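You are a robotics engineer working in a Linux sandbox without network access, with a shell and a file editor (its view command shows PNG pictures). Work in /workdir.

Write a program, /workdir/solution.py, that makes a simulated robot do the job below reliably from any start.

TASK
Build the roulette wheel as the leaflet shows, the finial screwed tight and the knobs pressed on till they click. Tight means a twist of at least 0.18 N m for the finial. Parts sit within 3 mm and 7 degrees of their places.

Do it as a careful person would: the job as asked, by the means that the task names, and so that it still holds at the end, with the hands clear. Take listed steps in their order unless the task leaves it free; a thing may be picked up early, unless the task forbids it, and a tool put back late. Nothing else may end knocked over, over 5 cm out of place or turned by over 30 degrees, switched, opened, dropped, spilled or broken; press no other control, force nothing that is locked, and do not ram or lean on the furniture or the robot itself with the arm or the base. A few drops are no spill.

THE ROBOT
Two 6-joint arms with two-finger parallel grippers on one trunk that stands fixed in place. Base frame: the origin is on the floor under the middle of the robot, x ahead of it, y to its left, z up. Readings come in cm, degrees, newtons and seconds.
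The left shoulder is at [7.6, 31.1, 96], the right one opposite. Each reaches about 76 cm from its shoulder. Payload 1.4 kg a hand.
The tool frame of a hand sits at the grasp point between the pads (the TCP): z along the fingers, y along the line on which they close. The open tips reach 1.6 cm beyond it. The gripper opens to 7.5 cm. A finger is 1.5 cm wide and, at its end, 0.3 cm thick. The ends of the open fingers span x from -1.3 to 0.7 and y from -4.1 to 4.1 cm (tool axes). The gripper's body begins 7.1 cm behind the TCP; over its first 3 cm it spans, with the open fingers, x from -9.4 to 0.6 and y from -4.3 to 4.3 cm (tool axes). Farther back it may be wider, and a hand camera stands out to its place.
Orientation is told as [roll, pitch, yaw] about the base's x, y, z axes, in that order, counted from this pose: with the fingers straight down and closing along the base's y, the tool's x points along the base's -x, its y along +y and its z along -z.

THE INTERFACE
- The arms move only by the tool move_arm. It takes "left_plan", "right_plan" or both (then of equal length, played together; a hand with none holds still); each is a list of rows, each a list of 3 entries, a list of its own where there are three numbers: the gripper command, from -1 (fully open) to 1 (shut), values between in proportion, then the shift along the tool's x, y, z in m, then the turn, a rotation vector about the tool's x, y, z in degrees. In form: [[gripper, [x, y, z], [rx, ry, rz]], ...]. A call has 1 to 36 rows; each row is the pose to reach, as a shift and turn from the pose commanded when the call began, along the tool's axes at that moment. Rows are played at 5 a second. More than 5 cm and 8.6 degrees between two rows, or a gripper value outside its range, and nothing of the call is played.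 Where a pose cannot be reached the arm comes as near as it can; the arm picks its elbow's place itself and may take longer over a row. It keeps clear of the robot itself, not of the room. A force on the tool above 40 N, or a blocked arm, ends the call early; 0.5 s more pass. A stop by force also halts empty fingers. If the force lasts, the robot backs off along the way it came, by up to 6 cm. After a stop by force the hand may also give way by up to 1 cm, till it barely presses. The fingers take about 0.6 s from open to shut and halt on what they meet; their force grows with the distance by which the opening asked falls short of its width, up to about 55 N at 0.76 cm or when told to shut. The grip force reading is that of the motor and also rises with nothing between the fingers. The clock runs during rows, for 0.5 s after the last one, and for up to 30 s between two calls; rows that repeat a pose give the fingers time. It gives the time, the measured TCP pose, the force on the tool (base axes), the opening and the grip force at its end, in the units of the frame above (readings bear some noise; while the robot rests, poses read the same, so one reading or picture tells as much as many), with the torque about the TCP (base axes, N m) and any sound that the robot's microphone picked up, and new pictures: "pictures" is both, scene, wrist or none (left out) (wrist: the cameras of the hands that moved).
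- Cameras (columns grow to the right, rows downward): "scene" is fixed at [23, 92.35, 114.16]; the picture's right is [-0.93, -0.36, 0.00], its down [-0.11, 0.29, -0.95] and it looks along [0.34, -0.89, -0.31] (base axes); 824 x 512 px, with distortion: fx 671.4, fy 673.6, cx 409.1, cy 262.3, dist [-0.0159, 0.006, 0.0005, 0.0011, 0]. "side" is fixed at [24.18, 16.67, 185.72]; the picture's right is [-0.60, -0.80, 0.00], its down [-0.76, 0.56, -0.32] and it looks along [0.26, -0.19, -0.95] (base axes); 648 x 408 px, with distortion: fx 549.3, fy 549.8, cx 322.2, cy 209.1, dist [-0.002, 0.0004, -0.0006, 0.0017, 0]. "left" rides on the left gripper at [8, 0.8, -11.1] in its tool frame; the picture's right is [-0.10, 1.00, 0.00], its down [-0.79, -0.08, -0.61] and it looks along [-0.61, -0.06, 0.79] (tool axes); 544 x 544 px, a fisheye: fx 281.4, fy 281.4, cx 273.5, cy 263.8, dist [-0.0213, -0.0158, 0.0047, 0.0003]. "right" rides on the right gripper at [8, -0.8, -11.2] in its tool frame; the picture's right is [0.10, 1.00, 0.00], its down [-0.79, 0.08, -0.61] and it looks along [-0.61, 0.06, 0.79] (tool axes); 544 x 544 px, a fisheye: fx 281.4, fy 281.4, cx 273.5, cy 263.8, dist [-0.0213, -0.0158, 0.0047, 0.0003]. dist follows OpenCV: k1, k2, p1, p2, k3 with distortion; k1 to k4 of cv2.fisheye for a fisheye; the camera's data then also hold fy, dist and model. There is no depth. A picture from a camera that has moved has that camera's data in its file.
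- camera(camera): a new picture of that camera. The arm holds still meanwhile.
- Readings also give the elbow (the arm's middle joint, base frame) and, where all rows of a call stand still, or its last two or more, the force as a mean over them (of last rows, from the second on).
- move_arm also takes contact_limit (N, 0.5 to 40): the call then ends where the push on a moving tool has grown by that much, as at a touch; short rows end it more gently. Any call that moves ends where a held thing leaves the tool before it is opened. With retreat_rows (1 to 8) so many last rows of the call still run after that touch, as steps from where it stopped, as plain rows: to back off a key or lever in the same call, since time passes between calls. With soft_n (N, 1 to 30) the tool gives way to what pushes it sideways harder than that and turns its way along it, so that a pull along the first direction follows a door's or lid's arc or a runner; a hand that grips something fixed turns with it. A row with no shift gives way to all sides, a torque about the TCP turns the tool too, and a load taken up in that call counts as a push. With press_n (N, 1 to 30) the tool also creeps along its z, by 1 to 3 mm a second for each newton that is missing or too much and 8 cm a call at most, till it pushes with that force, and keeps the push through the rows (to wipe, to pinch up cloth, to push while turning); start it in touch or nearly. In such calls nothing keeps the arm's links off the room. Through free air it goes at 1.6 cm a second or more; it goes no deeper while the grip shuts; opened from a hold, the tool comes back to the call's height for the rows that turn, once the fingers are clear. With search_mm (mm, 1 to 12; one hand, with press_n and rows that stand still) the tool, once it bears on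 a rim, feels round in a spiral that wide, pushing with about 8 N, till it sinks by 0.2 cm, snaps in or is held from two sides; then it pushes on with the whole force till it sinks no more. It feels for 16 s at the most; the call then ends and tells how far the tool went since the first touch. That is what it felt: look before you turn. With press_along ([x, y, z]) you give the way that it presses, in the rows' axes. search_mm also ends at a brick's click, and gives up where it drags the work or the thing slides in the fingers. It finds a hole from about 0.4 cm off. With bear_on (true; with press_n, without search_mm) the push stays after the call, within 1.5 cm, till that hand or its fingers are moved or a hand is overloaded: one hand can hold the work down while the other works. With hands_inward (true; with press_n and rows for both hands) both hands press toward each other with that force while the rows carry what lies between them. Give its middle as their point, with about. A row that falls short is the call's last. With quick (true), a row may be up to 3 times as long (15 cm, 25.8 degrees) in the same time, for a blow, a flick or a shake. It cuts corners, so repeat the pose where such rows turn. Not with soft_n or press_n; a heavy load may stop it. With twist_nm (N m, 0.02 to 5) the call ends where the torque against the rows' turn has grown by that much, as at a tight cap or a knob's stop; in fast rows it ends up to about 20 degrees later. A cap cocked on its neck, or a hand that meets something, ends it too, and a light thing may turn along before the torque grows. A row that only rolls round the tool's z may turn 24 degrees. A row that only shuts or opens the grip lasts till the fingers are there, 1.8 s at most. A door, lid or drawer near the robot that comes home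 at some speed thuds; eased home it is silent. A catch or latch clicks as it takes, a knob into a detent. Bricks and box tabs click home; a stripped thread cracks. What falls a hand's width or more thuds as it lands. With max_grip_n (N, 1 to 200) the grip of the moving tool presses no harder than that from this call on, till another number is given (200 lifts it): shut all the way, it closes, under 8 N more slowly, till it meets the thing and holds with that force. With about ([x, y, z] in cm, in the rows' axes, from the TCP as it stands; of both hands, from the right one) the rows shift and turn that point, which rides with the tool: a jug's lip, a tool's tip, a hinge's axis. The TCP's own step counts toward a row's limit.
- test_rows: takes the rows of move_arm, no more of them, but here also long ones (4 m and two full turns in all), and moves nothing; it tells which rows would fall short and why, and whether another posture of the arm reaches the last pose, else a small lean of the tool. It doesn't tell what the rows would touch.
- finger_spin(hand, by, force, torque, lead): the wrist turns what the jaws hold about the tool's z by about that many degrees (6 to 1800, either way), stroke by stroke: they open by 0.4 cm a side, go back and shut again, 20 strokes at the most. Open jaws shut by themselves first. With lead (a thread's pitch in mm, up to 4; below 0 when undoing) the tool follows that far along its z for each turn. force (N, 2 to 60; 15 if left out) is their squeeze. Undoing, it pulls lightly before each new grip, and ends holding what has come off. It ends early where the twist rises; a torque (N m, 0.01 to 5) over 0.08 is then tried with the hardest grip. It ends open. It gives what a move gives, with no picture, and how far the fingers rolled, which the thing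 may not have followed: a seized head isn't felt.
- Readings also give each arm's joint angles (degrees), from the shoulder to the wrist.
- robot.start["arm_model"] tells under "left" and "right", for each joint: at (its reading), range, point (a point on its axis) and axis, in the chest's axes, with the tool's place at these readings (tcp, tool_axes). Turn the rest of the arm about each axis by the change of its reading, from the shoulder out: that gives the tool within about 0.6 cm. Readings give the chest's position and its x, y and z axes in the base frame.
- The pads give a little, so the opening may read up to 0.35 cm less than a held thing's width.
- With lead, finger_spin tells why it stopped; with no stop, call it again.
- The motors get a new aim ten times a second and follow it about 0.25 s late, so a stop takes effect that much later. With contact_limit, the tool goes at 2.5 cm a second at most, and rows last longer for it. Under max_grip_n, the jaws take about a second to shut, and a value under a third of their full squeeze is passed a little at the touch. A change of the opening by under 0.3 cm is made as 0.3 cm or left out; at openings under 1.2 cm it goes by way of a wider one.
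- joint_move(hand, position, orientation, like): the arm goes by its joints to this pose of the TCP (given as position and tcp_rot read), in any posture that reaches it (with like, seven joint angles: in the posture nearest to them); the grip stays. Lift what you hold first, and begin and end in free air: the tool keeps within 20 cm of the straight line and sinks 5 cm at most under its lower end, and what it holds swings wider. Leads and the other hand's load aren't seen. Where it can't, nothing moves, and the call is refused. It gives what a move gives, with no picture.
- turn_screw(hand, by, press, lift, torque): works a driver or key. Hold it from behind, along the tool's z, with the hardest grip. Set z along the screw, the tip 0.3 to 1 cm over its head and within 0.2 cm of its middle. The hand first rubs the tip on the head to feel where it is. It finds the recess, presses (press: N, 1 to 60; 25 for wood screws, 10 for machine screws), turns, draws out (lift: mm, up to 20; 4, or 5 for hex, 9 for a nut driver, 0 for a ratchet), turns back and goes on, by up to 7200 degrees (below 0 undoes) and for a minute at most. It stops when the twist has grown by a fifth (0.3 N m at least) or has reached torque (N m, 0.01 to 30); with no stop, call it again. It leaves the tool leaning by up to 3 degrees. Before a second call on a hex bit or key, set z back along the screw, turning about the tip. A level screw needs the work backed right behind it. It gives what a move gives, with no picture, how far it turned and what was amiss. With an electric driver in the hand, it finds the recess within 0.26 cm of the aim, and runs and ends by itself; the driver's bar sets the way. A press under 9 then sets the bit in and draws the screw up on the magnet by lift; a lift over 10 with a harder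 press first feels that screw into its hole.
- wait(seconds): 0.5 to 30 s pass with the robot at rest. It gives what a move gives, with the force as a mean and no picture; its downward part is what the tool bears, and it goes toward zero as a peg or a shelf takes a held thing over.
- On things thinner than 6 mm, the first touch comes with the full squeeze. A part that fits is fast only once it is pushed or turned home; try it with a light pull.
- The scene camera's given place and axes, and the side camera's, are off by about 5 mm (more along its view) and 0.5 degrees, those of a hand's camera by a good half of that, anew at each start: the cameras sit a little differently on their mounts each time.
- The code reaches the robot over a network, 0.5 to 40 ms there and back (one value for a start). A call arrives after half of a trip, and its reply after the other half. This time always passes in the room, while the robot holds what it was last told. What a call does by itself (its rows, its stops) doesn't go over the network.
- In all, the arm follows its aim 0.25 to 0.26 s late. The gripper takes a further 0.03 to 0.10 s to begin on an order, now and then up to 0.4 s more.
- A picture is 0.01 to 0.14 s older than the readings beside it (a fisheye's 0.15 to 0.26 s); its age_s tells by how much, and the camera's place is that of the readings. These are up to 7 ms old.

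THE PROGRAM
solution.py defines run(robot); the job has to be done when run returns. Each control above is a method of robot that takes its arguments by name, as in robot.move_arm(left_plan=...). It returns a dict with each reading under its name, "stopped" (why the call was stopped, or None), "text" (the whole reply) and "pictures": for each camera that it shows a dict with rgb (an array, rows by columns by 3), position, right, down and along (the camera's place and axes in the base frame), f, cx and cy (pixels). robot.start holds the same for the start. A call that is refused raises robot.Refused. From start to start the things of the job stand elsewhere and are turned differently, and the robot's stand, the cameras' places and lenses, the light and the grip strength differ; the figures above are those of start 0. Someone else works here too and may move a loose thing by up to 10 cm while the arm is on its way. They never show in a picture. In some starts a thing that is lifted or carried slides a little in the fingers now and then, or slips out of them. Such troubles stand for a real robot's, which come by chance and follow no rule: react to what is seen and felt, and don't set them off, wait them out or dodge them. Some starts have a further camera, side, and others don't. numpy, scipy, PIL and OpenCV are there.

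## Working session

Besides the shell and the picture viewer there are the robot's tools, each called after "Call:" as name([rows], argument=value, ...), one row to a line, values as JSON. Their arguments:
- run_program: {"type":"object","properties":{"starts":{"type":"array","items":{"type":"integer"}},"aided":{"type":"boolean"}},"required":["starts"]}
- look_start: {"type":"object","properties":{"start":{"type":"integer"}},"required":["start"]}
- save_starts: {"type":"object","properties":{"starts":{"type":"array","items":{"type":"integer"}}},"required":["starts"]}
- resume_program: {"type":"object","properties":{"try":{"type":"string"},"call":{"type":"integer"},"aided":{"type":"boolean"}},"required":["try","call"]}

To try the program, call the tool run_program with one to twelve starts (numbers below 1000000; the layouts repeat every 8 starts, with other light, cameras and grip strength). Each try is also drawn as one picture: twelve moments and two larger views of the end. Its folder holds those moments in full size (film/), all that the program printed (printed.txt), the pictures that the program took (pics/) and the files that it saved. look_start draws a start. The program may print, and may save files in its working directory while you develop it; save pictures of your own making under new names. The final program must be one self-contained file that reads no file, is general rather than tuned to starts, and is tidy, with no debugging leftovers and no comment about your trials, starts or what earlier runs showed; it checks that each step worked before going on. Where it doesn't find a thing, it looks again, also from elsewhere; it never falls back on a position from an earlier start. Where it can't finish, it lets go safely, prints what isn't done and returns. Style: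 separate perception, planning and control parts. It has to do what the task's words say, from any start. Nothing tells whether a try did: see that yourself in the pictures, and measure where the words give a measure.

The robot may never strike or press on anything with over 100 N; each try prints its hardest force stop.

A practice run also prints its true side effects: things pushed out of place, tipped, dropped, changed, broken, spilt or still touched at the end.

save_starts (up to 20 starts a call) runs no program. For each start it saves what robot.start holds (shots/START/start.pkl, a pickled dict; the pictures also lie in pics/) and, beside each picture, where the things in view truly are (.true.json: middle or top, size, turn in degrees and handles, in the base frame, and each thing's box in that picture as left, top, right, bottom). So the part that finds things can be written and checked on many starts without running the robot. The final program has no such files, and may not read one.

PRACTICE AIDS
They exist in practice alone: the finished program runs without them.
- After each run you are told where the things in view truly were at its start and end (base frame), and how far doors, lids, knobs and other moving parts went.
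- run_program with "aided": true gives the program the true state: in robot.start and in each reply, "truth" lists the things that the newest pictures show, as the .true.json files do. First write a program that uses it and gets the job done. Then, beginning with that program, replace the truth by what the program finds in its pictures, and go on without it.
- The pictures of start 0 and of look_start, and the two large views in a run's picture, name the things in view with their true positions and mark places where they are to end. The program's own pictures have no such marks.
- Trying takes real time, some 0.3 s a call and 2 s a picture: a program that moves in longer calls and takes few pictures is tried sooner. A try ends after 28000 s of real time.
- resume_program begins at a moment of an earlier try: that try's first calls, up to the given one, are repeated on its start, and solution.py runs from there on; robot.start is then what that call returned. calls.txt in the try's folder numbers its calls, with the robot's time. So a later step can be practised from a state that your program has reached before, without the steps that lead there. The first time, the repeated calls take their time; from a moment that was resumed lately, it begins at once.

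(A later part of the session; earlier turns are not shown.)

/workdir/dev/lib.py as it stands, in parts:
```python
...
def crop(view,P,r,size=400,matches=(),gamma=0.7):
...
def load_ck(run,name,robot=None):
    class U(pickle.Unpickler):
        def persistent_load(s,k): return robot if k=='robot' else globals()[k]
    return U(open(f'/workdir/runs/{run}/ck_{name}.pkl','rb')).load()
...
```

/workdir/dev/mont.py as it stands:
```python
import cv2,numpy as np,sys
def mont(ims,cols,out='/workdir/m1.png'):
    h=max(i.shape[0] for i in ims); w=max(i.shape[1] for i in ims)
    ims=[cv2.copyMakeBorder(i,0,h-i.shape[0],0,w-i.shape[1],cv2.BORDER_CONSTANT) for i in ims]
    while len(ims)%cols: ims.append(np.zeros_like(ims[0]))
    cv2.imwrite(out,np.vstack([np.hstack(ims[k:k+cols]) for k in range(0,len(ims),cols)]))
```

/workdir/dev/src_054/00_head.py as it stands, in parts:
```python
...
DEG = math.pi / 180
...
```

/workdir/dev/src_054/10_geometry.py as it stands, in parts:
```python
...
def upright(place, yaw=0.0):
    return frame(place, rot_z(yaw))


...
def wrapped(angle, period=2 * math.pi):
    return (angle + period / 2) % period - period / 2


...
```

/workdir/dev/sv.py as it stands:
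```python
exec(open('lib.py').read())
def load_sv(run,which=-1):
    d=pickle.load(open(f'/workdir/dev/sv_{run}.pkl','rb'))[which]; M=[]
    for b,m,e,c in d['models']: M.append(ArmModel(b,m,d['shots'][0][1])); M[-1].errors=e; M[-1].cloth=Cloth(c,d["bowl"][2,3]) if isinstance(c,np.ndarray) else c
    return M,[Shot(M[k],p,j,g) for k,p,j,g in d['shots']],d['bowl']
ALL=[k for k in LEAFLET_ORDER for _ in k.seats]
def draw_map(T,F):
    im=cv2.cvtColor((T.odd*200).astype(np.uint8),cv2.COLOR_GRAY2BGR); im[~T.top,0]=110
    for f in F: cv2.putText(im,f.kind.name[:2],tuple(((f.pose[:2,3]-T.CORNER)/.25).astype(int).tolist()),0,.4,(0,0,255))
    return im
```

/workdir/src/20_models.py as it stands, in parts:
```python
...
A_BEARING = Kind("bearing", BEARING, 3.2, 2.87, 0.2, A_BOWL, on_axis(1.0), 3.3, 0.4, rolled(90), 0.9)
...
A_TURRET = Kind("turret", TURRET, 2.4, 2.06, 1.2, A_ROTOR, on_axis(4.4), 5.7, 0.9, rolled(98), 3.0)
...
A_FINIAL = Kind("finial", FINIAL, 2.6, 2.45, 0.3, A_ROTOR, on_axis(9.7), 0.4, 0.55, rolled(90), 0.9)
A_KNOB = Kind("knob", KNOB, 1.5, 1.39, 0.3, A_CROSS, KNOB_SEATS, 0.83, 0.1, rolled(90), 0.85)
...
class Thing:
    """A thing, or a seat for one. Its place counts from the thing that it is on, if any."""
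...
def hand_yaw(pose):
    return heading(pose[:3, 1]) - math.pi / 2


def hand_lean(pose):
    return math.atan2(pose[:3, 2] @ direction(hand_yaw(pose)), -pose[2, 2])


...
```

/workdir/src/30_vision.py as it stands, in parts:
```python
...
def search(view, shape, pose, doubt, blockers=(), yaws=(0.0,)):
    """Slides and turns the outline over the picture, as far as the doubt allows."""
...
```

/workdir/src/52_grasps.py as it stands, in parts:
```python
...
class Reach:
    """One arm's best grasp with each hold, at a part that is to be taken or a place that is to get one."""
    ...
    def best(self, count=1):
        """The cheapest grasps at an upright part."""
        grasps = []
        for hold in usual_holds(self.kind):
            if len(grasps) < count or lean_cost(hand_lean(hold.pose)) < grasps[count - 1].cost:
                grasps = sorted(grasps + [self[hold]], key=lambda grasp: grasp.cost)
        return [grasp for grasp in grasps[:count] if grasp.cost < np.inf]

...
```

```bash
cd /workdir; cat src/50_space.py src/60_arm.py
```

```text
# ======================================================================================
# Planning
# ======================================================================================

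def arc_between(model, start, end):
    """Poses from start to end round an arm's base; a load that is upright at both ends stays so."""
    base = model.base

    def polar(pose):
        out = pose[:3, 3] - base
        swing = heading(out - pose[:3, :3] @ HAND_OFFSET)
        yaw = swing + wrapped(hand_yaw(pose) - swing)
        return np.array([heading(out), length(out[:2]), out[2], yaw]), rot_z(-yaw) @ pose[:3, :3]

    (first, first_axes), (last, last_axes) = polar(start), polar(end)
    tipping, change = rotation_vector(last_axes @ first_axes.T), last - first
    travel = length([change[0] * max(first[1], last[1]), change[1], change[2]])
    count = 1 + int(max(travel / 1.5, math.hypot(change[3], length(tipping)) / (6 * DEG)))
    poses = []
    for part in np.arange(1, count + 1) / count:
        swing, out, up, yaw = first + part * change
        poses.append(frame(base + out * direction(swing) + up * UP, rot_z(yaw) @ rotation(part * tipping) @ first_axes))
    return poses


def sweep_between(model, start, end):
    """Poses from start to end with all joints turning evenly."""
    first, last = model.joints(start), model.joints(end)
    if first is None or last is None:
        return line_between(start, end)
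    count = 1 + int(np.abs((last - first) / (2, 2, 2, 3, 3, 6)).max() / DEG)
    return [model.hand(joints) for joints in np.linspace(first, last, count + 1)[1:-1]] + [end]


def line_between(start, end, pace=1.0, turn=5 * DEG):
    step = step_between(start, end)
    count = 1 + int(max(length(step[:3]) / pace, length(step[3:]) / turn))
    return [nudged(start, step * k / count) for k in range(1, count)] + [end]


def spiral(centre, first, last):
    """Level poses that go twice round a centre, from one radius to another, and come back to it."""
    radii = np.r_[first / 2, np.linspace(first, last, 26), last / 2, 0, 0]
    return [shifted(centre, radius * direction(k * 28 * DEG)) for k, radius in enumerate(radii)]


def body_balls(model, joints, gap):
    hand = hand_balls(round(gap, 1))
    return np.vstack([np.c_[carry(model.hand(joints), hand[:, :3]), hand[:, 3]], arm_balls(model.base, joints)])


def ball_gap(first, second):
    return (np.linalg.norm(first[:, None, :3] - second[:, :3], axis=2) - first[:, 3:] - second[:, 3]).min()


class Space:
    """What one arm has to keep clear of: the table, the things, the robot and, on a route, the other arm.

    It may come close to the things that go with the one that it works on, and touch those in without.
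    """

    def __init__(self, world, arm, working_on=None, without=(), floor=0.0, margin=0.5):
        self.arm, self.model = arm, arm.model
        self.table = min(world.height, working_on.root.underside) if working_on else world.height
        self.floor = self.table + floor
        self.obstacles = [(thing.kind.shape, thing.pose, -0.08 if working_on and thing.root is working_on.root else margin)
                          for thing in world.things if thing not in without]
        self.other_arm, self.other_shoulder = None, upper_arm_balls(arm.other.model.base, np.zeros(6))

    def joints(self, pose, reserve=0.0):
        """The joint angles for a pose, if they keep a reserve from their limits."""
        joints = self.model.joints(pose)
        if joints is None or (joints < JOINT_LOW + reserve * np.array([1, 1, 3, 1, 1, 1])).any():
            return None
        return joints if (joints <= JOINT_HIGH - reserve).all() else None

    def rooms(self, pose, gap, grip=None, reserve=0.0):
        """The clearances, with the hand at a pose, from things, from the robot and from the floor that it keeps to."""
        joints = self.joints(pose, reserve)
        if joints is None:
            return np.full(3, -np.inf)
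        balls = body_balls(self.model, joints, gap)
        load = carry(pose @ grip.pose, grip.kind.shape.corners) if grip else np.zeros((0, 3))
        centres, radii = np.vstack([balls[:, :3], load]), np.r_[balls[:, 3], np.zeros(len(load))]
        lowest = (centres[:, 2] - radii).min()
        least = min(3.0, lowest - self.table)
        for shape, place, margin in self.obstacles:
            if length(place[:3, 3] - pose[:3, 3]) < shape.extent + 22:
                local = localise(place, centres)
                near = np.linalg.norm(local, axis=1) - radii < shape.extent + least + margin
                if near.any():
                    least = min(least, (shape.distance(local[near]) - radii[near]).min() - margin)
        if self.other_arm is not None:
            least = min(least, ball_gap(balls[balls[:, 3] > 0.3], self.other_arm) - 1)
        robot = min((PLATE.distance(centres) - radii).min(), plate_gap(tool_pose(self.model.base, joints)) - 0.5)
        if pose[0, 3] < 36:
            shoulders = np.vstack([upper_arm_balls(self.model.base, joints), self.other_shoulder])
            robot = min(robot, ball_gap(balls[:len(hand_balls(OPEN))], shoulders))
        return np.array([least, robot, lowest - self.floor])

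    def room(self, pose, gap, grip=None, reserve=0.0):
        return self.rooms(pose, gap, grip, reserve).min()

    def highest(self, pose, rise):
        """A pose raised by as much of a rise as the joints allow, kept off the plate and within the arm's stretch."""
        inward = direction(heading(self.model.base - pose[:3, 3]))
        for height in np.arange(rise, 0.5, -0.25):
            for shift in [*np.outer(np.arange(0, 1.2 * height, 0.2), AHEAD), 0.3 * height * inward]:
                moved = shifted(pose, height * UP + shift)
                joints = self.joints(moved, 1.5 * DEG)
                if joints is not None and plate_gap(tool_pose(self.model.base, joints)) > 0.5 + 0.1 * height:
                    return moved
        return raised(pose, min(rise, 0.5))

    def roomiest(self, pose, gap, grip):
        """The pose, one short step from a given one, that has the most room and play in the joints."""
        steps = itertools.product((-2.5, 0, 2.5), (-2.5, 0, 2.5), (0, 2), *[(-5 * DEG, 0, 5 * DEG)] * 2, [0])
        return max((nudged(pose, np.array(step)) for step in steps),
                   key=lambda near: sum(np.clip(self.room(near, gap, grip, play * DEG), -9, 3) for play in (0, 3, 6)))

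    def route(self, start, end, gap, grip=None):
        """A way that rises, swings over and comes down, high enough to pass over small things."""
        other = self.arm.other
        self.other_arm = body_balls(other.model, other.joints, other.gap)
        reserve = 0.0 if self.joints(start) is not None else -3 * DEG
        ends = [(start, np.nan_to_num(self.rooms(start, gap, grip, reserve), neginf=0)), (end, self.rooms(end, gap, grip))]
        if (ends[1][1] < (-0.6, -0.2, -np.inf)).any():
            raise Trouble("a place cannot be got at")

        def free(path, wanted):
            """Near an end that is itself tight, a way may be about as tight."""
            return all((self.rooms(pose, gap, grip, reserve) >= np.min(
                [[wanted] * 3] + [rooms - 0.25 + 0.25 * apart(pose, tight) for tight, rooms in ends], axis=0)).all()
                for pose in path[::-1])

        def high(pose):
            return (pose @ grip.pose)[2, 3] > self.floor + 4.4 if grip else pose[2, 3] > self.floor + 8.5

        for wanted, any_height in ((1.5, apart(start, end) < 4), (1.5, True), (0.8, True), (0.3, True)):
            ups, downs = ([next((path for path in self.climbs(pose, rise)
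                                 if (any_height or high(path[-1])) and free(path[1:], wanted)), None)
                           for rise in (0, 2, 4, 7, 11, 16)] for pose in (start, end))
            pairs = [(up, down) for up in ups for down in downs if up and down]
            pairs.sort(key=lambda pair: pair[0][-1][2, 3] + pair[1][-1][2, 3])
            for between, (up, down) in itertools.product((arc_between, sweep_between), pairs):
                over = between(self.model, up[-1], down[-1])
                if free(over[::5], wanted) and free(over, wanted):
                    return up[1:] + over + down[-2::-1]
        raise Trouble("there is no free way for the arm")

    def climbs(self, pose, rise):
        """Ways up from a pose: straight, or drawing in or leaning out where the wrist has no more play."""
        if not rise:
            yield [pose]
            return
        out, first = direction(heading(pose[:3, 3] - self.model.base)), self.highest(pose, min(rise, 2))
        for shift, lean in ((0 * out, 0), (-3 * out, 0), (3 * out, 0), (3 * AHEAD, 0), (0 * out, 10), (-6 * out, 10), (0 * out, 22)):
            top = nudged(pose, np.r_[rise * UP + shift, lean * DEG * np.cross(out, UP)])
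            yield [pose] + line_between(pose, first) + line_between(first, top)
# ======================================================================================
# Control
# ======================================================================================

SHAKE = np.array([0.6, 1.7, -1.5, 0.9, 0.6, 0.5]) * DEG
SCATTER = np.array([0.25, 0.25, 0.6, 1 * DEG, 1 * DEG, 1 * DEG])


def reading_of(reply, side):
    turn = Rotation.from_euler("xyz", reply[side + "_tcp_rot"], degrees=True).as_matrix()
    return frame(reply[side + "_position"], turn @ HAND_DOWN)


def camera_of(picture):
    left, _, right = np.linalg.svd(np.array([picture["right"], picture["down"], picture["along"]], float).T)
    return frame(picture["position"], left @ right)


def quiver(aims, first, last):
    """Adds to rows of joint angles a to-and-fro whose strength runs from first to last."""
    strengths = np.linspace(first, last, len(aims))
    return [aim + SHAKE * strength * (-1) ** k for k, (aim, strength) in enumerate(zip(aims, strengths))]


def off_plate(reading):
    """An aim, moved ahead or up just so far that the robot does not hold the hand back from its plate."""
    moves = (shifted(reading, step * way) for step in np.arange(0, 3, 0.1) for way in (AHEAD, UP))
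    return next((moved for moved in moves if plate_gap(moved) > 0.3), reading)


class Link:
    """The robot, its newest readings, and the sounds that it has picked up."""

    def __init__(self, robot):
        self.robot, self.reply, self.sounds = robot, robot.start, ""

    def move(self, side, rows):
        try:
            self.reply = self.robot.move_arm(**{side + "_plan": rows})
        except self.robot.Refused as refusal:
            raise Trouble(f"the robot refused a move: {refusal}") from None
        self.sounds += f"{self.reply.get('heard') or ''}"
        return self.reply["stopped"] or ("out of reach" if "out of reach" in self.reply["text"] else None)

    def picture(self, side):
        return self.robot.camera(camera=side)["pictures"][side]


class Arm:
    """Moves one hand to true poses. Friction in the joints is shaken out by a fading quiver."""

    def __init__(self, link, side):
        self.link, self.side, self.other = link, side, None
        self.aim = reading_of(link.reply, side)
        base = np.array(link.reply["chest position"], float) + (6, 30 if side == "left" else -30, 0)
        picture = link.reply["pictures"][side]
        self.model = ArmModel(base, inverse(self.aim) @ camera_of(picture), picture)
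        self.opening, self.grip, self.parked = OPEN, None, False
        self.lag = np.zeros(6)

    @property
    def joints(self):
        return joints_for(self.model.base, reading_of(self.link.reply, self.side), stretch=True)

    @property
    def aimed_joints(self):
        return joints_for(self.model.base, self.aim, stretch=True)

    @property
    def hand(self):
        return self.model.hand(self.joints)

    @property
    def gap(self):
        return self.link.reply[self.side + "_finger_gap"]

    @property
    def twist(self):
        """The torque that resists a clockwise turn about the vertical."""
        return self.link.reply[self.side + "_ft_torque"][2]

    def aim_for(self, pose, force=0 * UP, point=None):
        """The joint angles to aim at for the hand to be at a pose, bearing its load and pushing on a point."""
        joints = self.model.joints(nudged(pose, self.lag))
        joints = self.model.joints(pose) if joints is None else joints
        if joints is None:
            raise Trouble("a place is out of reach")
        push = self.model.strain(joints, force, pose[:3, 3] if point is None else point) if force.any() else 0
        return joints + self.burden(joints) + push

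    def burden(self, joints):
        """The give of the joints under what the hand holds."""
        if not self.grip:
            return 0
        return self.model.strain(joints, self.grip.kind.weight * UP, (self.model.hand(joints) @ self.grip.pose)[:3, 3])

    def play(self, aims):
        """Plays rows of joint angles."""
        poses, self.parked = [self.aim], False
        for joints in aims:
            poses += line_between(poses[-1], off_plate(tool_pose(self.model.base, joints)), 4.9, 8.4 * DEG)
        for first in range(1, len(poses), 36):
            batch = poses[first:first + 36]
            steps = [inverse(self.aim) @ pose for pose in batch]
            stop = self.link.move(self.side, [[1 - 2 * self.opening / OPEN, (step[:3, 3] / 100).tolist(),
                                               (rotation_vector(step[:3, :3]) / DEG).tolist()] for step in steps])
            self.aim = reading_of(self.link.reply, self.side) if stop else batch[-1]
            if self.link.reply["stopped"]:
                self.other.aim = reading_of(self.link.reply, self.other.side)
            if self.grip and (self.gap < 0.25 or "left the tool" in (stop or "")):
                part, self.grip = Thing(self.grip.kind, self.hand @ self.grip.pose), None
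                raise Missing(part, "slipped out of the fingers")
            if stop:
                raise Trouble(f"the {self.side} arm was stopped: {stop}")

    def follow(self, path, speed):
        """Runs along a dense path at so many cm a row, starting and ending gently."""
        self.play(self.paced(path, speed) + [self.aim_for(path[-1])])

    def paced(self, path, speed):
        aims = np.array([self.aimed_joints] + [self.aim_for(pose) for pose in path])
        steps = [step_between(a, b) for a, b in zip([self.hand] + path, path)]
        rows = np.cumsum([0] + [max(length(step[:3]) / speed, length(step[3:]) / (7.5 * DEG), 1e-6) for step in steps])
        count = math.ceil(rows[-1]) + 1
        paces = np.minimum(1, 0.5 * np.minimum(np.arange(1, count + 1), np.arange(count, 0, -1)))
        times = np.cumsum(paces) / paces.sum() * rows[-1]
        return list(np.array([np.interp(times, rows, column) for column in aims.T]).T)

    def settle(self, pose, level=0.15, height=0.15):
        """Brings the hand, in free air, to a nearby pose within some limits, and learns how it trails its aim."""
        for _ in range(6):
            self.play(self.paced(line_between(self.hand, pose), 1.5) + quiver([self.aim_for(pose)] * 10, 1.0, 0.0))
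            miss = step_between(self.hand, pose)
            note("settle", self.side, self.grip and self.grip.kind.name, self.joints[2] / DEG, miss[:3], self.lag[:3], quiet=True)
            self.lag = np.clip(self.lag + miss - 0.7 * np.clip(miss, -SCATTER, SCATTER), -3 * SCATTER, 3 * SCATTER)
            if length(miss[:2]) < level and abs(miss[2]) < height:
                break

    def feel(self, path, push, point):
        """Goes along a path with a quiver, pushing down on a point with a force that grows to push."""
        forces = np.minimum(np.arange(1, len(path) + 1) / 4, 1) * push
        aims = [self.aim_for(pose, -force * UP, point) for pose, force in zip(path, forces)]
        self.play(quiver(aims, 0.8, 0.6) + quiver(aims[-1:] * 5, 0.5, 0.0))

    def press(self, pose, force, point):
        """Stays at a pose while pushing on a point with a force."""
        aim = self.aim_for(pose, force, point)
        self.play(list(np.linspace(self.aimed_joints, aim, 4))[1:] + quiver([aim] * 4, 0.4, 0.0))

    def relax(self):
        """Stops pushing on anything."""
        self.play(list(np.linspace(self.aimed_joints, self.joints + self.burden(self.joints), 4))[1:])

        self.opening = opening
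        self.play([self.aimed_joints] * 2)

    def shoot(self):
        load = (self.grip.kind.shape, self.grip.pose) if self.grip else None
        return Shot(self.model, self.link.picture(self.side), self.joints, self.gap, load)
```

```bash
cd /workdir; cat dev/t27.py; cat dev/lib.py; ls runs/058_start241/film; grep -n "PLAN" runs/058_start241/notes.txt | cut -c1-140
```

```text
# dry run: each part is moved by 9.5 cm in 8 directions just before its turn; can it still be fetched?
exec(open('sv.py').read())
import copy
class FA: pass
note=lambda *a,**k:0
def shift(W,A,awk,turns):
    s=plan_shift(W,A,awk,turns)
    if s: W.bowl.place=s.goal
    return s
def step(W,A,k):
    """one carry; gives a text or None"""
    for _ in range(4):
        p=plan_carry(W,A,k,.5)
        if k is A_DEFLECTOR and p.cost>FAIR_COST and shift(W,A,slots_awkwardness(A[1],W.open_seats(k)),np.arange(-60,61,15)*DEG): continue
        break
    if p.cost==np.inf: p=plan_carry(W,A,k,-0.05)
    if p.cost==np.inf: return None
    W.things.remove(p.take.thing); W.things.append(Thing(k,p.put.thing.place,p.put.thing.on))
    return '%s%s%.0f'%(p.take.arm.side[0],'' if p.put.thing.on else '*',hand_lean(p.take.pose)/DEG)
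def clone(W):
    V=copy.copy(W); m={t:copy.copy(t) for t in W.things}
    for t in m.values(): t.on=m.get(t.on)
    V.things=list(m.values()); V.bowl=m[W.bowl]; V.table=copy.copy(W.table); return V
def finish(W,A,k):
    out=[]
    while k in W.still_to_fit() and len(out)<12:
        out.append(step(W,A,k))
        if out[-1] is None: return 'FAIL%d'%len(out)
    return '+'.join(out) if len(out)<3 else 'ok' if len(out)<12 else 'LOOP'
only=os.environ.get('ONLY','rotor tray cross turret finial bearing').split()
for r in sys.argv[1:]:
    M,shots,B=load_sv(r); W=World(); W.bowl=Thing(A_BOWL,B); W.height=B[2,3]; W.things=[W.bowl]; W.take_stock(shots)
    A=[FA(),FA()]
    for a,m,o,s in zip(A,M,A[::-1],SIDES): a.model=m; a.other=o; a.side=s; a.grip=None
    print('==',r,B[:2,3],flush=True)
    for k in LEAFLET_ORDER[:-1]:
        while k is not A_DEFLECTOR and not middle_is_handy(W,A) and shift(W,A,middle_awkwardness(A[0]),np.array([0,-15,15])*DEG): pass
        mk=A_TRAY if k is A_DEFLECTOR else k; out=[]
        for ang in range(0,360,45) if mk.name in only else []:
            for d in (9.5,7,5):
                V=clone(W); t=V.loose(mk)[0]; V.table.bare=V.table.bare|V.table.under(mk.shape,t.pose,3); t.place=shifted(t.place,d*direction(ang*DEG))
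                pts=carry(t.pose,mk.shape.corners)
                if V.table.carries(pts).all() and min(o.kind.shape.distance(localise(o.pose,pts)).min() for o in V.things if o.root is not t)>0.7 and min(length(t.point-(7.6,y,96)) for y in (31.1,-31.1))<78:
                    out.append('(%.0f,%.0f)%s'%(*t.point[:2],finish(V,A,k))); break
        if out: print(' ',mk.name,' '.join(out),flush=True)
        finish(W,A,k)
"""loads src modules into one namespace for dev scripts"""
import glob,os,pickle,sys,time
for _f in sorted(glob.glob('/workdir/src/*.py')): exec(compile(open(_f).read(),_f,'exec'),globals())
np.set_printoptions(precision=2,suppress=True,linewidth=200)
from mont import mont
def crop(view,P,r,size=400,matches=(),gamma=0.7):
    u=view.project(np.array(P,float)); h=2*r*281/length(view.eye-P); s=size/h
    M=np.array([[s,0,size/2-s*u[0]],[0,s,size/2-s*u[1]]])
    im=cv2.warpAffine((255*(view.rgb[:,:,::-1]/255.)**gamma).astype(np.uint8),M,(size,size),flags=cv2.INTER_CUBIC)
    for m in matches:
        if m.outline is None: continue
        px=view.project(carry(m.pose,m.outline.rows[:,:3])) @M[:,:2].T+M[:,2]
        for p,w in zip(px,m.weights): cv2.circle(im,tuple(np.round(p*8).astype(int)),12,(0,0,255) if w>.4 else (255,0,0),-1,cv2.LINE_AA,3)
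        cv2.putText(im,'%.2f'%m.score,(2,14),0,.5,(255,255,255))
    return im
BASES={'left':np.array([6,30,96.]),'right':np.array([6,-30,96.])}
def read_pose_(rep,side): return frame(rep[side+'_position'],Rotation.from_euler('xyz',rep[side+'_tcp_rot'],degrees=True).as_matrix()@HAND_DOWN)
def cam_pose_(pic):
    u,_,vt=np.linalg.svd(np.array([pic['right'],pic['down'],pic['along']],float).T); return frame(pic['position'],u@vt)
def logpics(run,tag=None): return [e for e in pickle.load(open(f'/workdir/runs/{run}/log.pkl','rb')) if e['kind']=='pic' and (tag is None or e['tag']==tag)]
import traceback
def note(*a,quiet=False): print(*a)
def load_ck(run,name,robot=None):
    class U(pickle.Unpickler):
        def persistent_load(s,k): return robot if k=='robot' else globals()[k]
    return U(open(f'/workdir/runs/{run}/ck_{name}.pkl','rb')).load()
def load_log(run):
    f=open(f'/workdir/runs/{run}/log.pkl','rb'); first=pickle.load(f)
    if not isinstance(first,dict): return first
    L=[]
    while True:
        try: L.append(pickle.load(f))
        except Exception: return first,L
class ReplayEnd(Exception): pass
class Replay:
    class Refused(Exception): pass
    def __init__(s,run,at=0):
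        s.start,s.log=load_log(run); s.i=at
    def __getattr__(s,name):
        if name.startswith('_'): raise AttributeError(name)
        def call(**kw):
            if s.i>=len(s.log) or s.log[s.i][0]!=name: raise ReplayEnd((s.i,name))
            s.i+=1; return s.log[s.i-1][2]
        return call
import json
KINDS={'bowl':A_BOWL,'bearing':A_BEARING,'rotor':A_ROTOR,'turret':A_TURRET,'cross':A_CROSS,'deflector':A_DEFLECTOR,'finial':A_FINIAL,'knob':A_KNOB}
def tpose(t): return upright([*t['centre'][:2],t['foot_top_z'][0]],t['yaw']*DEG)
def true_things(k):
    seen={}
    for f in glob.glob(f'/workdir/shots/{k}/pics/*.true.json')+glob.glob(f'/workdir/shots/{k}/*.true.json'):
        j=json.load(open(f)); j=j if isinstance(j,list) else [v for v in j.values() if isinstance(v,list)][0]
        for t in j: seen[(t['name'],tuple(t['centre']))]=t
    T=[Thing(KINDS[t['name'].split()[-1]],tpose(t)) for t in seen.values()]
    d=[t.pose for t in T if t.kind is A_DEFLECTOR]; m=np.mean([p[:3,3] for p in d],0); m[2]=74
    return T+[Thing(A_TRAY,upright(m,yaw_of(d[0])))]
def ideal(side): return ArmModel(BASES[side],frame((8,.8 if side=='left' else -.8,-11.1)),None)
def load_survey(r):
    d=pickle.load(open('/workdir/dev/surveys.pkl','rb'))[r]; M=[]
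    for b,m,e in d['models']: M.append(ArmModel(b,m,d['shots'][0][1])); M[-1].errors=e
    shots=[Shot(M[k],p,j,g) for k,p,j,g in d['shots']]
    for m in M: m.cloth=cloth_round([s.view() for s in shots if s.model is m],d['bowl'])
    return M,shots,d['bowl']
def views_at(run,calls=None,ck=None,keep=lambda k,side,j:True):
    """views of logged pictures, with the arm models of a checkpoint"""
    cks=sorted(int(f.split('_')[-1][:-4]) for f in glob.glob(f'/workdir/runs/{run}/ck_*.pkl'))
    job=load_ck(run,ck or cks[0]); f=open(f'/workdir/runs/{run}/log.pkl','rb'); last=pickle.load(f); k=0
    while calls is None or k<max(calls):
        try: n,kw,rep=pickle.load(f)
        except Exception: break
        k+=1
        if n!='camera': last=rep; continue
        side=kw['camera']; arm=job.arms[SIDES.index(side)]; j=joints_for(arm.model.base,reading_of(last,side),True)
        if (calls is None or k in calls) and keep(k,arm,j): yield k,side,Shot(arm.model,rep['pictures'][side],j,last[side+'_finger_gap']).view()
00_0s.png
01_85s.png
02_236s.png
03_461s.png
04_886s.png
05_1212s.png
06_1834s.png
07_2517s.png
08_3096s.png
09_3617s.png
10_4452s.png
11_5013s.png
28:[71 164s] PLAN deflector right 4.8 lean 40 yaws -47 0 [ 62.41 -32.61] [57.6   4.48 77.49]
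43:[93 192s] PLAN deflector right 5.1 lean 45 yaws -47 -269 [ 59.15 -29.26] [46.43 15.47 77.29]
59:[123 228s] PLAN deflector right 1.0 lean 10 yaws -49 -44 [ 52.78 -22.37] [38.68 -3.25 77.32]
74:[145 255s] PLAN deflector right 1.6 lean 25 yaws -48 46 [ 55.84 -25.73] [54.32 -2.95 77.32]
89:[170 280s] PLAN deflector right 1.2 lean 15 yaws -48 -269 [ 56.52 -19.04] [46.53 -6.52 77.26]
104:[194 309s] PLAN deflector right 2.1 lean 25 yaws -48 1 [ 59.39 -22.47] [35.46  4.28 77.19]
119:[218 334s] PLAN deflector right 3.2 lean 30 yaws -48 46 [ 62.46 -26.  ] [38.59 12.24 77.4 ]
138:[258 390s] PLAN deflector right 4.5 lean 40 yaws -47 9 [ 65.42 -29.47] [39.91  7.37 77.49]
154:[288 428s] PLAN bearing right 6.8 lean -5 yaws 0 82 [17.06 12.06] [41.66 -3.52 75.4 ]
170:[319 466s] PLAN rotor right 6.2 lean 50 yaws 17 37 [ 70.72 -10.49] [41.63 -3.55 76.32]
186:[344 501s] PLAN turret right 0.0 lean 10 yaws 65 37 [26.93 14.75] [41.66 -3.59 80.79]
203:[371 539s] PLAN cross left 0.4 lean 15 yaws 22 -43 [32.82 22.89] [41.78 -3.47 84.14]
218:[396 577s] PLAN finial right 1.7 lean 10 yaws -265 36 [23.04  6.96] [41.71 -3.68 86.17]
265:[575 904s] PLAN knob left 1.1 lean 5 yaws 11 -40 [31.38 35.1 ] [40.98  0.81 84.8 ]
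283:[609 956s] PLAN knob left 1.9 lean 5 yaws 46 -48 [25.42 30.49] [37.31 -4.44 84.91]
299:[637 999s] PLAN knob left 5.5 lean -20 yaws -25 45 [20.22 18.18] [26.   10.   74.49]
344:[854 1285s] PLAN knob left 9.3 lean -15 yaws 3 30 [16.82 20.35] [26.   10.   74.49]
352:[888 1328s] PLAN knob left 9.7 lean -30 yaws 3 45 [16.75 20.21] [26.   10.   74.49]
361:[913 1359s] PLAN knob right 0.4 lean 5 yaws 63 31 [25.9   9.81] [42.51 -8.08 84.77]
```

```bash
cd /workdir; python - <<'EOF'
import glob,re
for r in sorted(glob.glob('runs/0[3-5]*_start*')):
    n=int(r.split('/')[1][:3])
    if n in (52,53,54,55,56,57): continue
    try: L=open(r+'/notes.txt').read().split('\n')
    except: continue
    last=None
    for i,l in enumerate(L):
        if ' PLAN ' in l: last=l
        if 'is not where it was' in l and last:
            nxt=next((x for x in L[i:] if ' PLAN ' in x),'')
            f=lambda s:(re.search(r'PLAN (\w+)',s).group(1),re.findall(r'\[[^\]]*\]',s)[1]) if s else None
            print(r[5:],re.search(r'the (\w+) is',l).group(1),f(last),'->',f(nxt))
EOF
```

```text
045_start131 turret ('turret', '[ 49.56 -45.41]') -> ('turret', '[ 49.88 -44.89]')
045_start131 turret ('turret', '[ 49.88 -44.89]') -> ('turret', '[ 49.97 -44.91]')
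045_start131 turret ('turret', '[ 49.97 -44.91]') -> ('turret', '[ 50.16 -44.88]')
045_start131 turret ('turret', '[ 50.16 -44.88]') -> ('turret', '[ 50.56 -44.49]')
045_start131 knob ('knob', '[ 29.65 -32.85]') -> ('knob', '[ 28.77 -22.  ]')
045_start132 deflector ('deflector', '[46.52  2.94]') -> ('deflector', '[47.04  2.73]')
045_start132 deflector ('deflector', '[47.04  2.73]') -> ('deflector', '[ 53.89 -28.6 ]')
046_start140 rotor ('rotor', '[ 72.41 -14.2 ]') -> None
046_start142 turret ('turret', '[26.15 14.8 ]') -> ('turret', '[19.73 13.27]')
046_start143 bearing ('bearing', '[18.5  -9.25]') -> ('bearing', '[ 24.58 -11.72]')
046_start146 finial ('finial', '[19.17  0.38]') -> ('finial', '[19.07  0.78]')
046_start146 finial ('finial', '[19.07  0.78]') -> ('finial', '[19.06  0.34]')
046_start146 finial ('finial', '[19.06  0.34]') -> ('finial', '[19.08  0.33]')
046_start146 finial ('finial', '[19.08  0.33]') -> ('finial', '[19.    0.32]')
046_start146 finial ('finial', '[19.    0.32]') -> ('finial', '[19.02  0.33]')
046_start147 bowl ('deflector', '[ 23.15 -65.97]') -> ('deflector', '[ 22.79 -61.67]')
048_start140 bowl ('rotor', '[ 78.36 -10.75]') -> ('rotor', '[42.15 36.42]')
051_start149 turret ('turret', '[ 28.83 -11.74]') -> ('turret', '[27.65 -4.05]')
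051_start150 cross ('cross', '[33.8  28.67]') -> ('cross', '[31.2  22.14]')
051_start152 knob ('knob', '[70.51 37.66]') -> None
051_start153 knob ('knob', '[16.62 20.14]') -> ('knob', '[16.48 20.42]')
051_start154 turret ('turret', '[28.79 -8.58]') -> ('turret', '[23.02 -7.12]')
058_start241 knob ('knob', '[20.22 18.18]') -> ('knob', '[16.82 20.35]')
058_start241 knob ('knob', '[16.82 20.35]') -> ('knob', '[16.75 20.21]')
058_start243 bearing ('bearing', '[23.27 -5.6 ]') -> ('bearing', '[17.79 -1.28]')
058_start244 cross ('cross', '[33.32 23.11]') -> ('cross', '[33.24 23.42]')
058_start245 knob ('knob', '[29.69 -5.82]') -> ('knob', '[24.41  1.33]')
```

```bash
cd /workdir; python - <<'EOF'
from PIL import Image
import glob
fs=sorted(glob.glob('runs/058_start241/film/*.png'))
ims=[Image.open(f) for f in fs]; print(ims[0].size)
W,H=ims[0].size
out=Image.new('RGB',(1280,800))
for k,i in enumerate([0,2,3,4,5,11]):
    c=ims[i].crop((int(W*.12),int(H*.42),int(W*.42),int(H*.72))).resize((426,400),Image.LANCZOS)
    out.paste(c,((k%3)*426,(k//3)*400))
out.save('m1.png')
EOF
sed -n 296,304p runs/058_start241/notes.txt | cut -c1-200
```

```text
(640, 400)
[631 988s] press 9 23.92 [-0.7  -0.07 -0.24  0.7  -3.92  0.15] 
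[632 990s] HEARD snap
[632 990s] press 13 23.92 [-0.64  0.   -0.45  0.77 -4.13  0.18] snap
[637 999s] PLAN knob left 5.5 lean -20 yaws -25 45 [20.22 18.18] [26.   10.   74.49]
[640 1002s] see knob 0.19 0.68 [ 1.44  0.68  0.07  0.    0.01 -0.  ]
[640 1002s] TROUBLE the knob is not where it was look:2584 <approach:2605 <take:2617 <attempt:2994 <fetch:2988
[657 1018s] marks [[36.97, 5.18, 78.22, 0.76], [30.72, 5.43, 80.22, 0.48], [36.97, 9.93, 80.22, 0.47], [28.22, 1.18, 80.22, 0.2], [15.72, 23.43, 74.49, 0.2]]
[657 1020s] stray knob [30.72  5.43 80.22] 3 0.70 [30.91  5.99 81.09] 85.59 [0.66 0.65 0.61 0.62 0.7  0.67 0.68 0.7 ]
[666 1030s] stray knob [30.34  5.37 80.22] 4 0.66 [30.38  5.83 80.86] 3.00 [0.66 0.63 0.66 0.66 0.69 0.59 0.64 0.59]
```

View /workdir/m1.png

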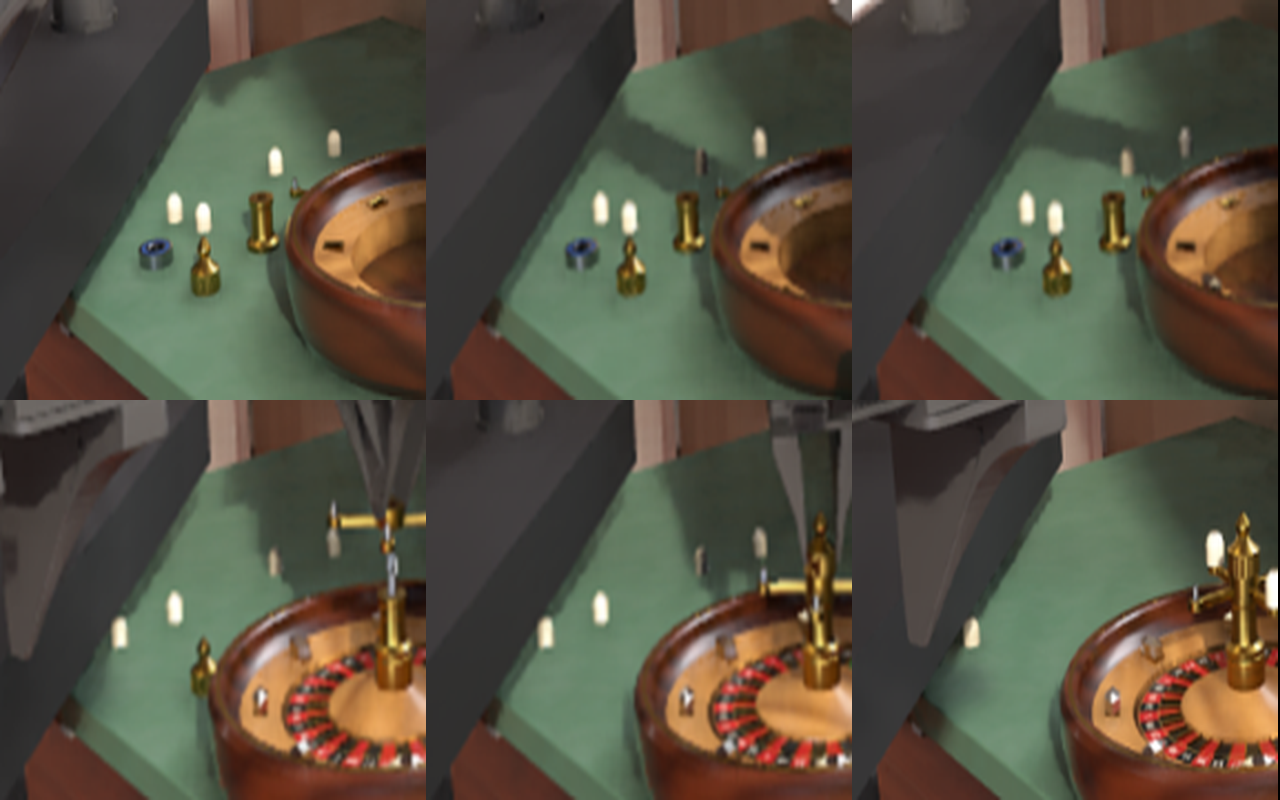

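```bash
cd /workdir/dev; ls ../runs/058_start241/ck_* | tail -22 | xargs -n1 basename | tr '\n' ' '; cat > t40.py <<'EOF'
exec(open('lib.py').read())
note=lambda *a,**k:0
job=load_ck('058_start241',637); W=job.world; A=job.arms
print(W.height,[(t.kind.name,t.point) for t in W.things if t.root is not W.bowl])
W.things=[t for t in W.things if t.kind is not A_KNOB or t.root is W.bowl]
for kind in (A_KNOB,A_BEARING,A_FINIAL,A_TURRET):
  for y in (5,15,22):
    row=[]
    for x in np.arange(11.5,18.1,0.5):
        t=Thing(kind,upright((x,y,W.height))); W.things.append(t); s=''
        for a in A:
            b=Reach(W,a,t,-0.05).best()
            if b: s+=a.side[0]+'%.0f/%.0f'%(hand_lean(b[0].pose)/DEG,wrapped(hand_yaw(b[0].pose))/DEG)
        row.append('%.1f:%s'%(x,s or '-')); W.things.remove(t)
    print(kind.name,y,' '.join(row))
EOF
python t40.py; cat ../src/35_calibration.py | sed -n 1,110p
```

```text
ck_194.pkl ck_218.pkl ck_246.pkl ck_258.pkl ck_288.pkl ck_319.pkl ck_344.pkl ck_371.pkl ck_396.pkl ck_421.pkl ck_535.pkl ck_571.pkl ck_609.pkl ck_637.pkl ck_640.pkl ck_71.pkl ck_846.pkl ck_861.pkl ck_913.pkl ck_93.pkl ck_942.pkl ck_954.pkl 74.49105882585282 [('tray', array([ 58.75, -25.98,  73.93])), ('screen', array([69.06, 25.46, 74.49])), ('knob', array([20.22, 18.18, 74.49])), ('knob', array([16.76, 20.2 , 74.49]))]
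knob 5 11.5:- 12.0:- 12.5:- 13.0:- 13.5:- 14.0:- 14.5:- 15.0:- 15.5:- 16.0:- 16.5:r-15/-2 17.0:l-15/-6r-15/-2 17.5:l-15/-5r-15/-3 18.0:l-15/-4r-15/11
knob 15 11.5:- 12.0:- 12.5:- 13.0:- 13.5:- 14.0:- 14.5:- 15.0:- 15.5:l-30/2r-25/3 16.0:l-30/4r-20/2 16.5:l-25/5r-15/2 17.0:l-20/-9r-15/1 17.5:l-15/-8r-15/1 18.0:l-15/-6r-15/0
knob 22 11.5:- 12.0:- 12.5:- 13.0:- 13.5:- 14.0:- 14.5:- 15.0:- 15.5:l-30/5 16.0:l-25/-9 16.5:l-25/-7 17.0:l-20/-6 17.5:l-15/-5 18.0:l-15/-4r-30/-28
bearing 5 11.5:- 12.0:- 12.5:- 13.0:- 13.5:- 14.0:- 14.5:- 15.0:- 15.5:- 16.0:- 16.5:r-15/-2 17.0:l-15/-6r-15/-2 17.5:l-15/-5r-15/-3 18.0:l-15/-4r-15/11
bearing 15 11.5:- 12.0:- 12.5:- 13.0:- 13.5:- 14.0:- 14.5:- 15.0:- 15.5:l-30/2r-25/3 16.0:l-30/4r-20/2 16.5:l-30/5r-15/2 17.0:l-25/-9r-15/1 17.5:l-15/-8r-15/1 18.0:l-15/-6r-15/0
bearing 22 11.5:- 12.0:- 12.5:- 13.0:- 13.5:- 14.0:- 14.5:- 15.0:- 15.5:l-30/5 16.0:l-25/-9 16.5:l-25/-7 17.0:l-20/-6 17.5:l-15/-5 18.0:l-15/-4r-30/-28
finial 5 11.5:- 12.0:- 12.5:- 13.0:- 13.5:- 14.0:- 14.5:- 15.0:- 15.5:- 16.0:- 16.5:r-15/-2 17.0:l-15/-6r-15/-2 17.5:l-15/-5r-15/-3 18.0:l-15/-4r-15/11
finial 15 11.5:- 12.0:- 12.5:- 13.0:- 13.5:- 14.0:- 14.5:- 15.0:- 15.5:l-30/2r-25/3 16.0:l-30/4r-20/2 16.5:l-25/5r-15/2 17.0:l-20/-9r-15/1 17.5:l-15/-8r-15/1 18.0:l-15/-6r-15/0
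finial 22 11.5:- 12.0:- 12.5:- 13.0:- 13.5:- 14.0:- 14.5:- 15.0:- 15.5:l-30/5 16.0:l-25/-9 16.5:l-25/-7 17.0:l-20/-6 17.5:l-15/-5 18.0:l-15/-4r-30/-28
turret 5 11.5:- 12.0:- 12.5:- 13.0:- 13.5:- 14.0:- 14.5:- 15.0:- 15.5:- 16.0:- 16.5:r-20/-2 17.0:l-15/-6r-15/-2 17.5:l-15/-5r-15/-3 18.0:l-10/-4r-10/11
turret 15 11.5:- 12.0:- 12.5:- 13.0:- 13.5:- 14.0:- 14.5:- 15.0:- 15.5:- 16.0:l-30/4r-25/2 16.5:l-25/5r-15/2 17.0:l-10/-9r-10/1 17.5:l-10/-8r-10/1 18.0:l-10/-6r-10/0
turret 22 11.5:- 12.0:- 12.5:- 13.0:- 13.5:- 14.0:- 14.5:- 15.0:- 15.5:- 16.0:l-30/-9 16.5:l-15/-7 17.0:l-15/-6 17.5:l-15/-5 18.0:l-5/-4
# ---- where the hands truly are -------------------------------------------------------

class ArmModel:
    """Turns an arm's readings into the true pose of its hand and camera, and back."""

    # Joint offsets, joint gains, sag of three joints, three link lengths, tool shift, base shift.
    DEVIATIONS = np.concatenate([[3 * DEG] * 6, [0.007] * 6, [0.6 * DEG] * 3, [0.008] * 3, [0.1] * 3, [0.2] * 3])

    def __init__(self, base, mount, lens):
        self.base, self.mount, self.lens = base, mount, lens
        self.errors = np.zeros(len(self.DEVIATIONS))
        self.cloth = None

    def hand(self, joints, errors=None):
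        offsets, gains, sag, stretch, tool, base = np.split(self.errors if errors is None else errors,
                                                            (6, 12, 15, 18, 21))
        true = joints + offsets + gains * joints
        true[1:4] += sag * (math.sin(joints[1]), math.cos(joints[1] + joints[2]), math.cos(joints[1:4].sum()))
        *points, axes = arm_points(self.base + base, true)
        return frame(points[-1] + stretch @ np.diff(points, axis=0) + axes @ (HAND_OFFSET + tool), axes)

    def eye(self, hand):
        return carry(hand, self.mount[:3, 3])

    def joints(self, pose):
        """The readings at which the hand is truly at a pose; None if it is out of reach."""
        wanted = joints = joints_for(self.base, pose)
        for _ in range(3):
            reached = None if joints is None else joints_for(self.base, self.hand(joints))
            if reached is None:
                return None
            joints = joints + wanted - reached
        return joints

    def strain(self, joints, force, point):
        """The give of the joints when the hand pushes on a point with a force in N."""
        pose = self.hand(joints)
        slopes = np.array([step_between(pose, self.hand(joints + 1e-5 * axis)) for axis in np.eye(6)]) * 1e5
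        return slopes @ np.r_[force, np.cross(point - pose[:3, 3], force)] / 100 / STIFFNESS

    def strength(self, pose, point):
        """How hard the hand can press down on a point before the robot takes the arm for blocked."""
        joints = self.joints(pose)
        aim = self.hand(joints + self.strain(joints, -10 * UP, point))
        return 10 * MOST_GIVE / length(aim[:3, 3] - pose[:3, 3])

    def sight_fingers(self, shots):
        """Finds the camera's true place on the hand from pictures of the fingers."""
        doubt = spread(0.35, 0.35, 0.25 * DEG, 0.25 * DEG)
        prior = np.linalg.inv(doubt)
        matches = [locate(View(shot.picture, self.mount), FingerLines(shot.gap), np.eye(4), doubt) for shot in shots]
        matches = [match for match in matches if match.score > 0.55]
        if not matches:
            raise Trouble("a hand camera does not show its fingers")
        steps = np.array([step_between(np.eye(4), match.pose) for match in matches])
        usual = np.argsort(np.linalg.norm(steps - np.median(steps, axis=0), axis=1))[:max(1, len(steps) * 4 // 5)]
        total = prior + sum(matches[k].information for k in usual)
        step = np.linalg.solve(total, sum((matches[k].information + prior) @ steps[k] for k in usual))
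        self.mount = inverse(nudged(np.eye(4), step)) @ self.mount


@dataclass
class Shot:
    """A picture with the readings beside it."""
    model: ArmModel
    picture: dict
    joints: np.ndarray
    gap: float
    load: tuple = None

    def view(self, past_load=True):
        """The picture at the camera's true pose; what the hand holds may count as hiding what is behind it."""
        hand = self.model.hand(self.joints)
        view = View(self.picture, hand @ self.model.mount)
        view.hand, view.blockers = hand, [(fingers(self.gap), hand, 0.08), PLATE_IN_SIGHT]
        if self.load and past_load:
            view.blockers.append((self.load[0], hand @ self.load[1], 0.08))
        view.cloth = self.model.cloth
        return view


class Sighting:
    """The bowl as one shot shows it, relative to the hand."""

    NOISE = spread(0.06, 0.04, 0.12 * DEG, 0.16 * DEG)

    def __init__(self, shot, view, match):
        self.model, self.joints = shot.model, shot.joints
        self.hand_in_bowl = inverse(match.pose) @ view.hand
        to_hand = np.eye(6)
        to_hand[:3, 3:] = np.cross(np.eye(3), view.hand[:3, 3] - match.pose[:3, 3]).T
        own = np.linalg.inv(match.information / 5 + np.linalg.inv(spread(3, 3, 0.2, 0.2)))
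        self.weight = np.linalg.inv(np.linalg.cholesky(to_hand @ own @ to_hand.T + self.NOISE))
        self.bowl = match.pose


@dataclass
class Calibration:
    errors: dict
    bowls: list
    misfits: list
    cost: float


def calibrate(sightings, stands):
    """Fits the arms' errors so that the bowl stands still and level.

    stands numbers, for each sighting, the place where the bowl then stood. Gives the errors
    of each arm, the bowl's pose at each stand, and how badly each sighting fits.
    """
```

```bash
cd /workdir; grep -nE "TROUBLE|SHORT|STOPPED|PLAN|stroke (l|r)|shift|spin|braking|twists" runs/058_start245/notes.txt | sed -n 14,80p | cut -c1-260
```

```text
213:[368 498s] PLAN finial right 4.7 lean -25 yaws 24 12 [ 19.38 -11.8 ] [ 32.35 -31.58  86.41]
227:[391 542s] stroke right 10.00 61.57 -68.43
254:[514 777s] SHORT left hand out of reach, approached as far as the arm can: row 3 (row 3: the arm would meet the robot's body; short by 0.4 cm and 1.0 degrees)
255:[514 777s] TROUBLE the left arm was stopped: out of reach play:2327 <press:2361 <tighten:2843 <screw:3042 <advance:2969
257:[536 802s] SHORT left hand out of reach, approached as far as the arm can: row 4 (row 4: the arm would meet the robot's body; short by 0.7 cm and 1.0 degrees)
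258:[536 802s] TROUBLE the left arm was stopped: out of reach play:2327 <press:2361 <tighten:2843 <screw:3042 <advance:2969
259:[538 805s] shift left 97.50 -1 [0. 5. 0. 0. 0. 0.]
262:[554 824s] shift left 97.50 -1 [0. 1. 0. 0. 0. 0.]
265:[572 844s] shift left 97.50 -1 [0. 1. 0. 0. 0. 0.]
268:[591 865s] shift left 97.50 -1 [0. 1. 0. 0. 0. 0.]
271:[609 886s] shift left 97.50 -1 [0. 1. 0. 0. 0. 0.]
274:[627 908s] shift left 97.50 -1 [0. 1. 0. 0. 0. 0.]
277:[642 926s] shift left 97.50 -1 [0. 1. 0. 0. 0. 0.]
280:[658 946s] shift left 97.50 -1 [0. 1. 0. 0. 0. 0.]
283:[673 966s] shift left 97.50 -1 [0. 1. 0. 0. 0. 0.]
287:[698 997s] SHORT left hand out of reach, approached as far as the arm can: row 1 (row 1: the arm would meet the robot's body; short by 0.5 cm and 1.0 degrees)
288:[698 997s] TROUBLE the left arm was stopped: out of reach play:2327 <press:2361 <tighten:2843 <screw:3042 <advance:2969
290:[712 1016s] braking 8.63 [-0.53  0.59 -1.2   1.26  1.46 -0.2 ]
294:[732 1049s] twists 0.07 [0.   0.08 0.06 0.12 0.11 0.18 0.15 0.22 0.24 0.27 0.32]
295:[744 1068s] twists 0.07 [0.   0.19 0.21 0.15 0.25 0.27 0.32 0.29]
297:[756 1088s] PLAN knob right 0.0 lean 10 yaws 48 4 [30.37 -2.8 ] [ 27.79 -28.64  85.14]
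314:[780 1118s] SHORT right hand out of reach, approached as far as the arm can: row 3 (row 3: the arm would meet the robot's body; short by 0.4 cm and 1.0 degrees)
315:[780 1118s] TROUBLE the right arm was stopped: out of reach play:2327 <press:2361 <click_on:2734 <seat:2692 <put:2654
329:[819 1166s] TROUBLE a knob does not click on click_on:2739 <seat:2692 <put:2654 <attempt:2994 <finish_carry:3008
343:[858 1212s] TROUBLE a knob does not click on click_on:2739 <seat:2692 <put:2654 <attempt:2994 <finish_carry:3008
347:[896 1262s] PLAN knob right 0.0 lean 10 yaws 46 3 [29.69 -5.82] [ 36.83 -28.59  85.12]
360:[974 1334s] TROUBLE the knob is not where it was take:2625 <attempt:2994 <fetch:2988 <advance:2971 <build:2953
361:[994 1352s] SHORT right hand out of reach, approached as far as the arm can: row 6 (row 6: the arm would meet the robot's body; short by 1.4 cm and 0.0 degrees)
367:[1012 1378s] PLAN knob right 0.0 lean 10 yaws 75 3 [24.41  1.33] [ 36.77 -28.54  85.13]
387:[1043 1432s] PLAN knob right 0.0 lean 10 yaws 61 22 [30.41 -4.88] [ 27.85 -27.39  85.19]
406:[1077 1481s] PLAN knob right 0.7 lean 15 yaws 44 -6 [44.11  7.37] [ 31.54 -32.48  85.12]
425:[1109 1532s] PLAN knob right 8.7 lean -20 yaws 7 59 [16.52 -5.24] [ 32.85 -23.52  85.1 ]
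```

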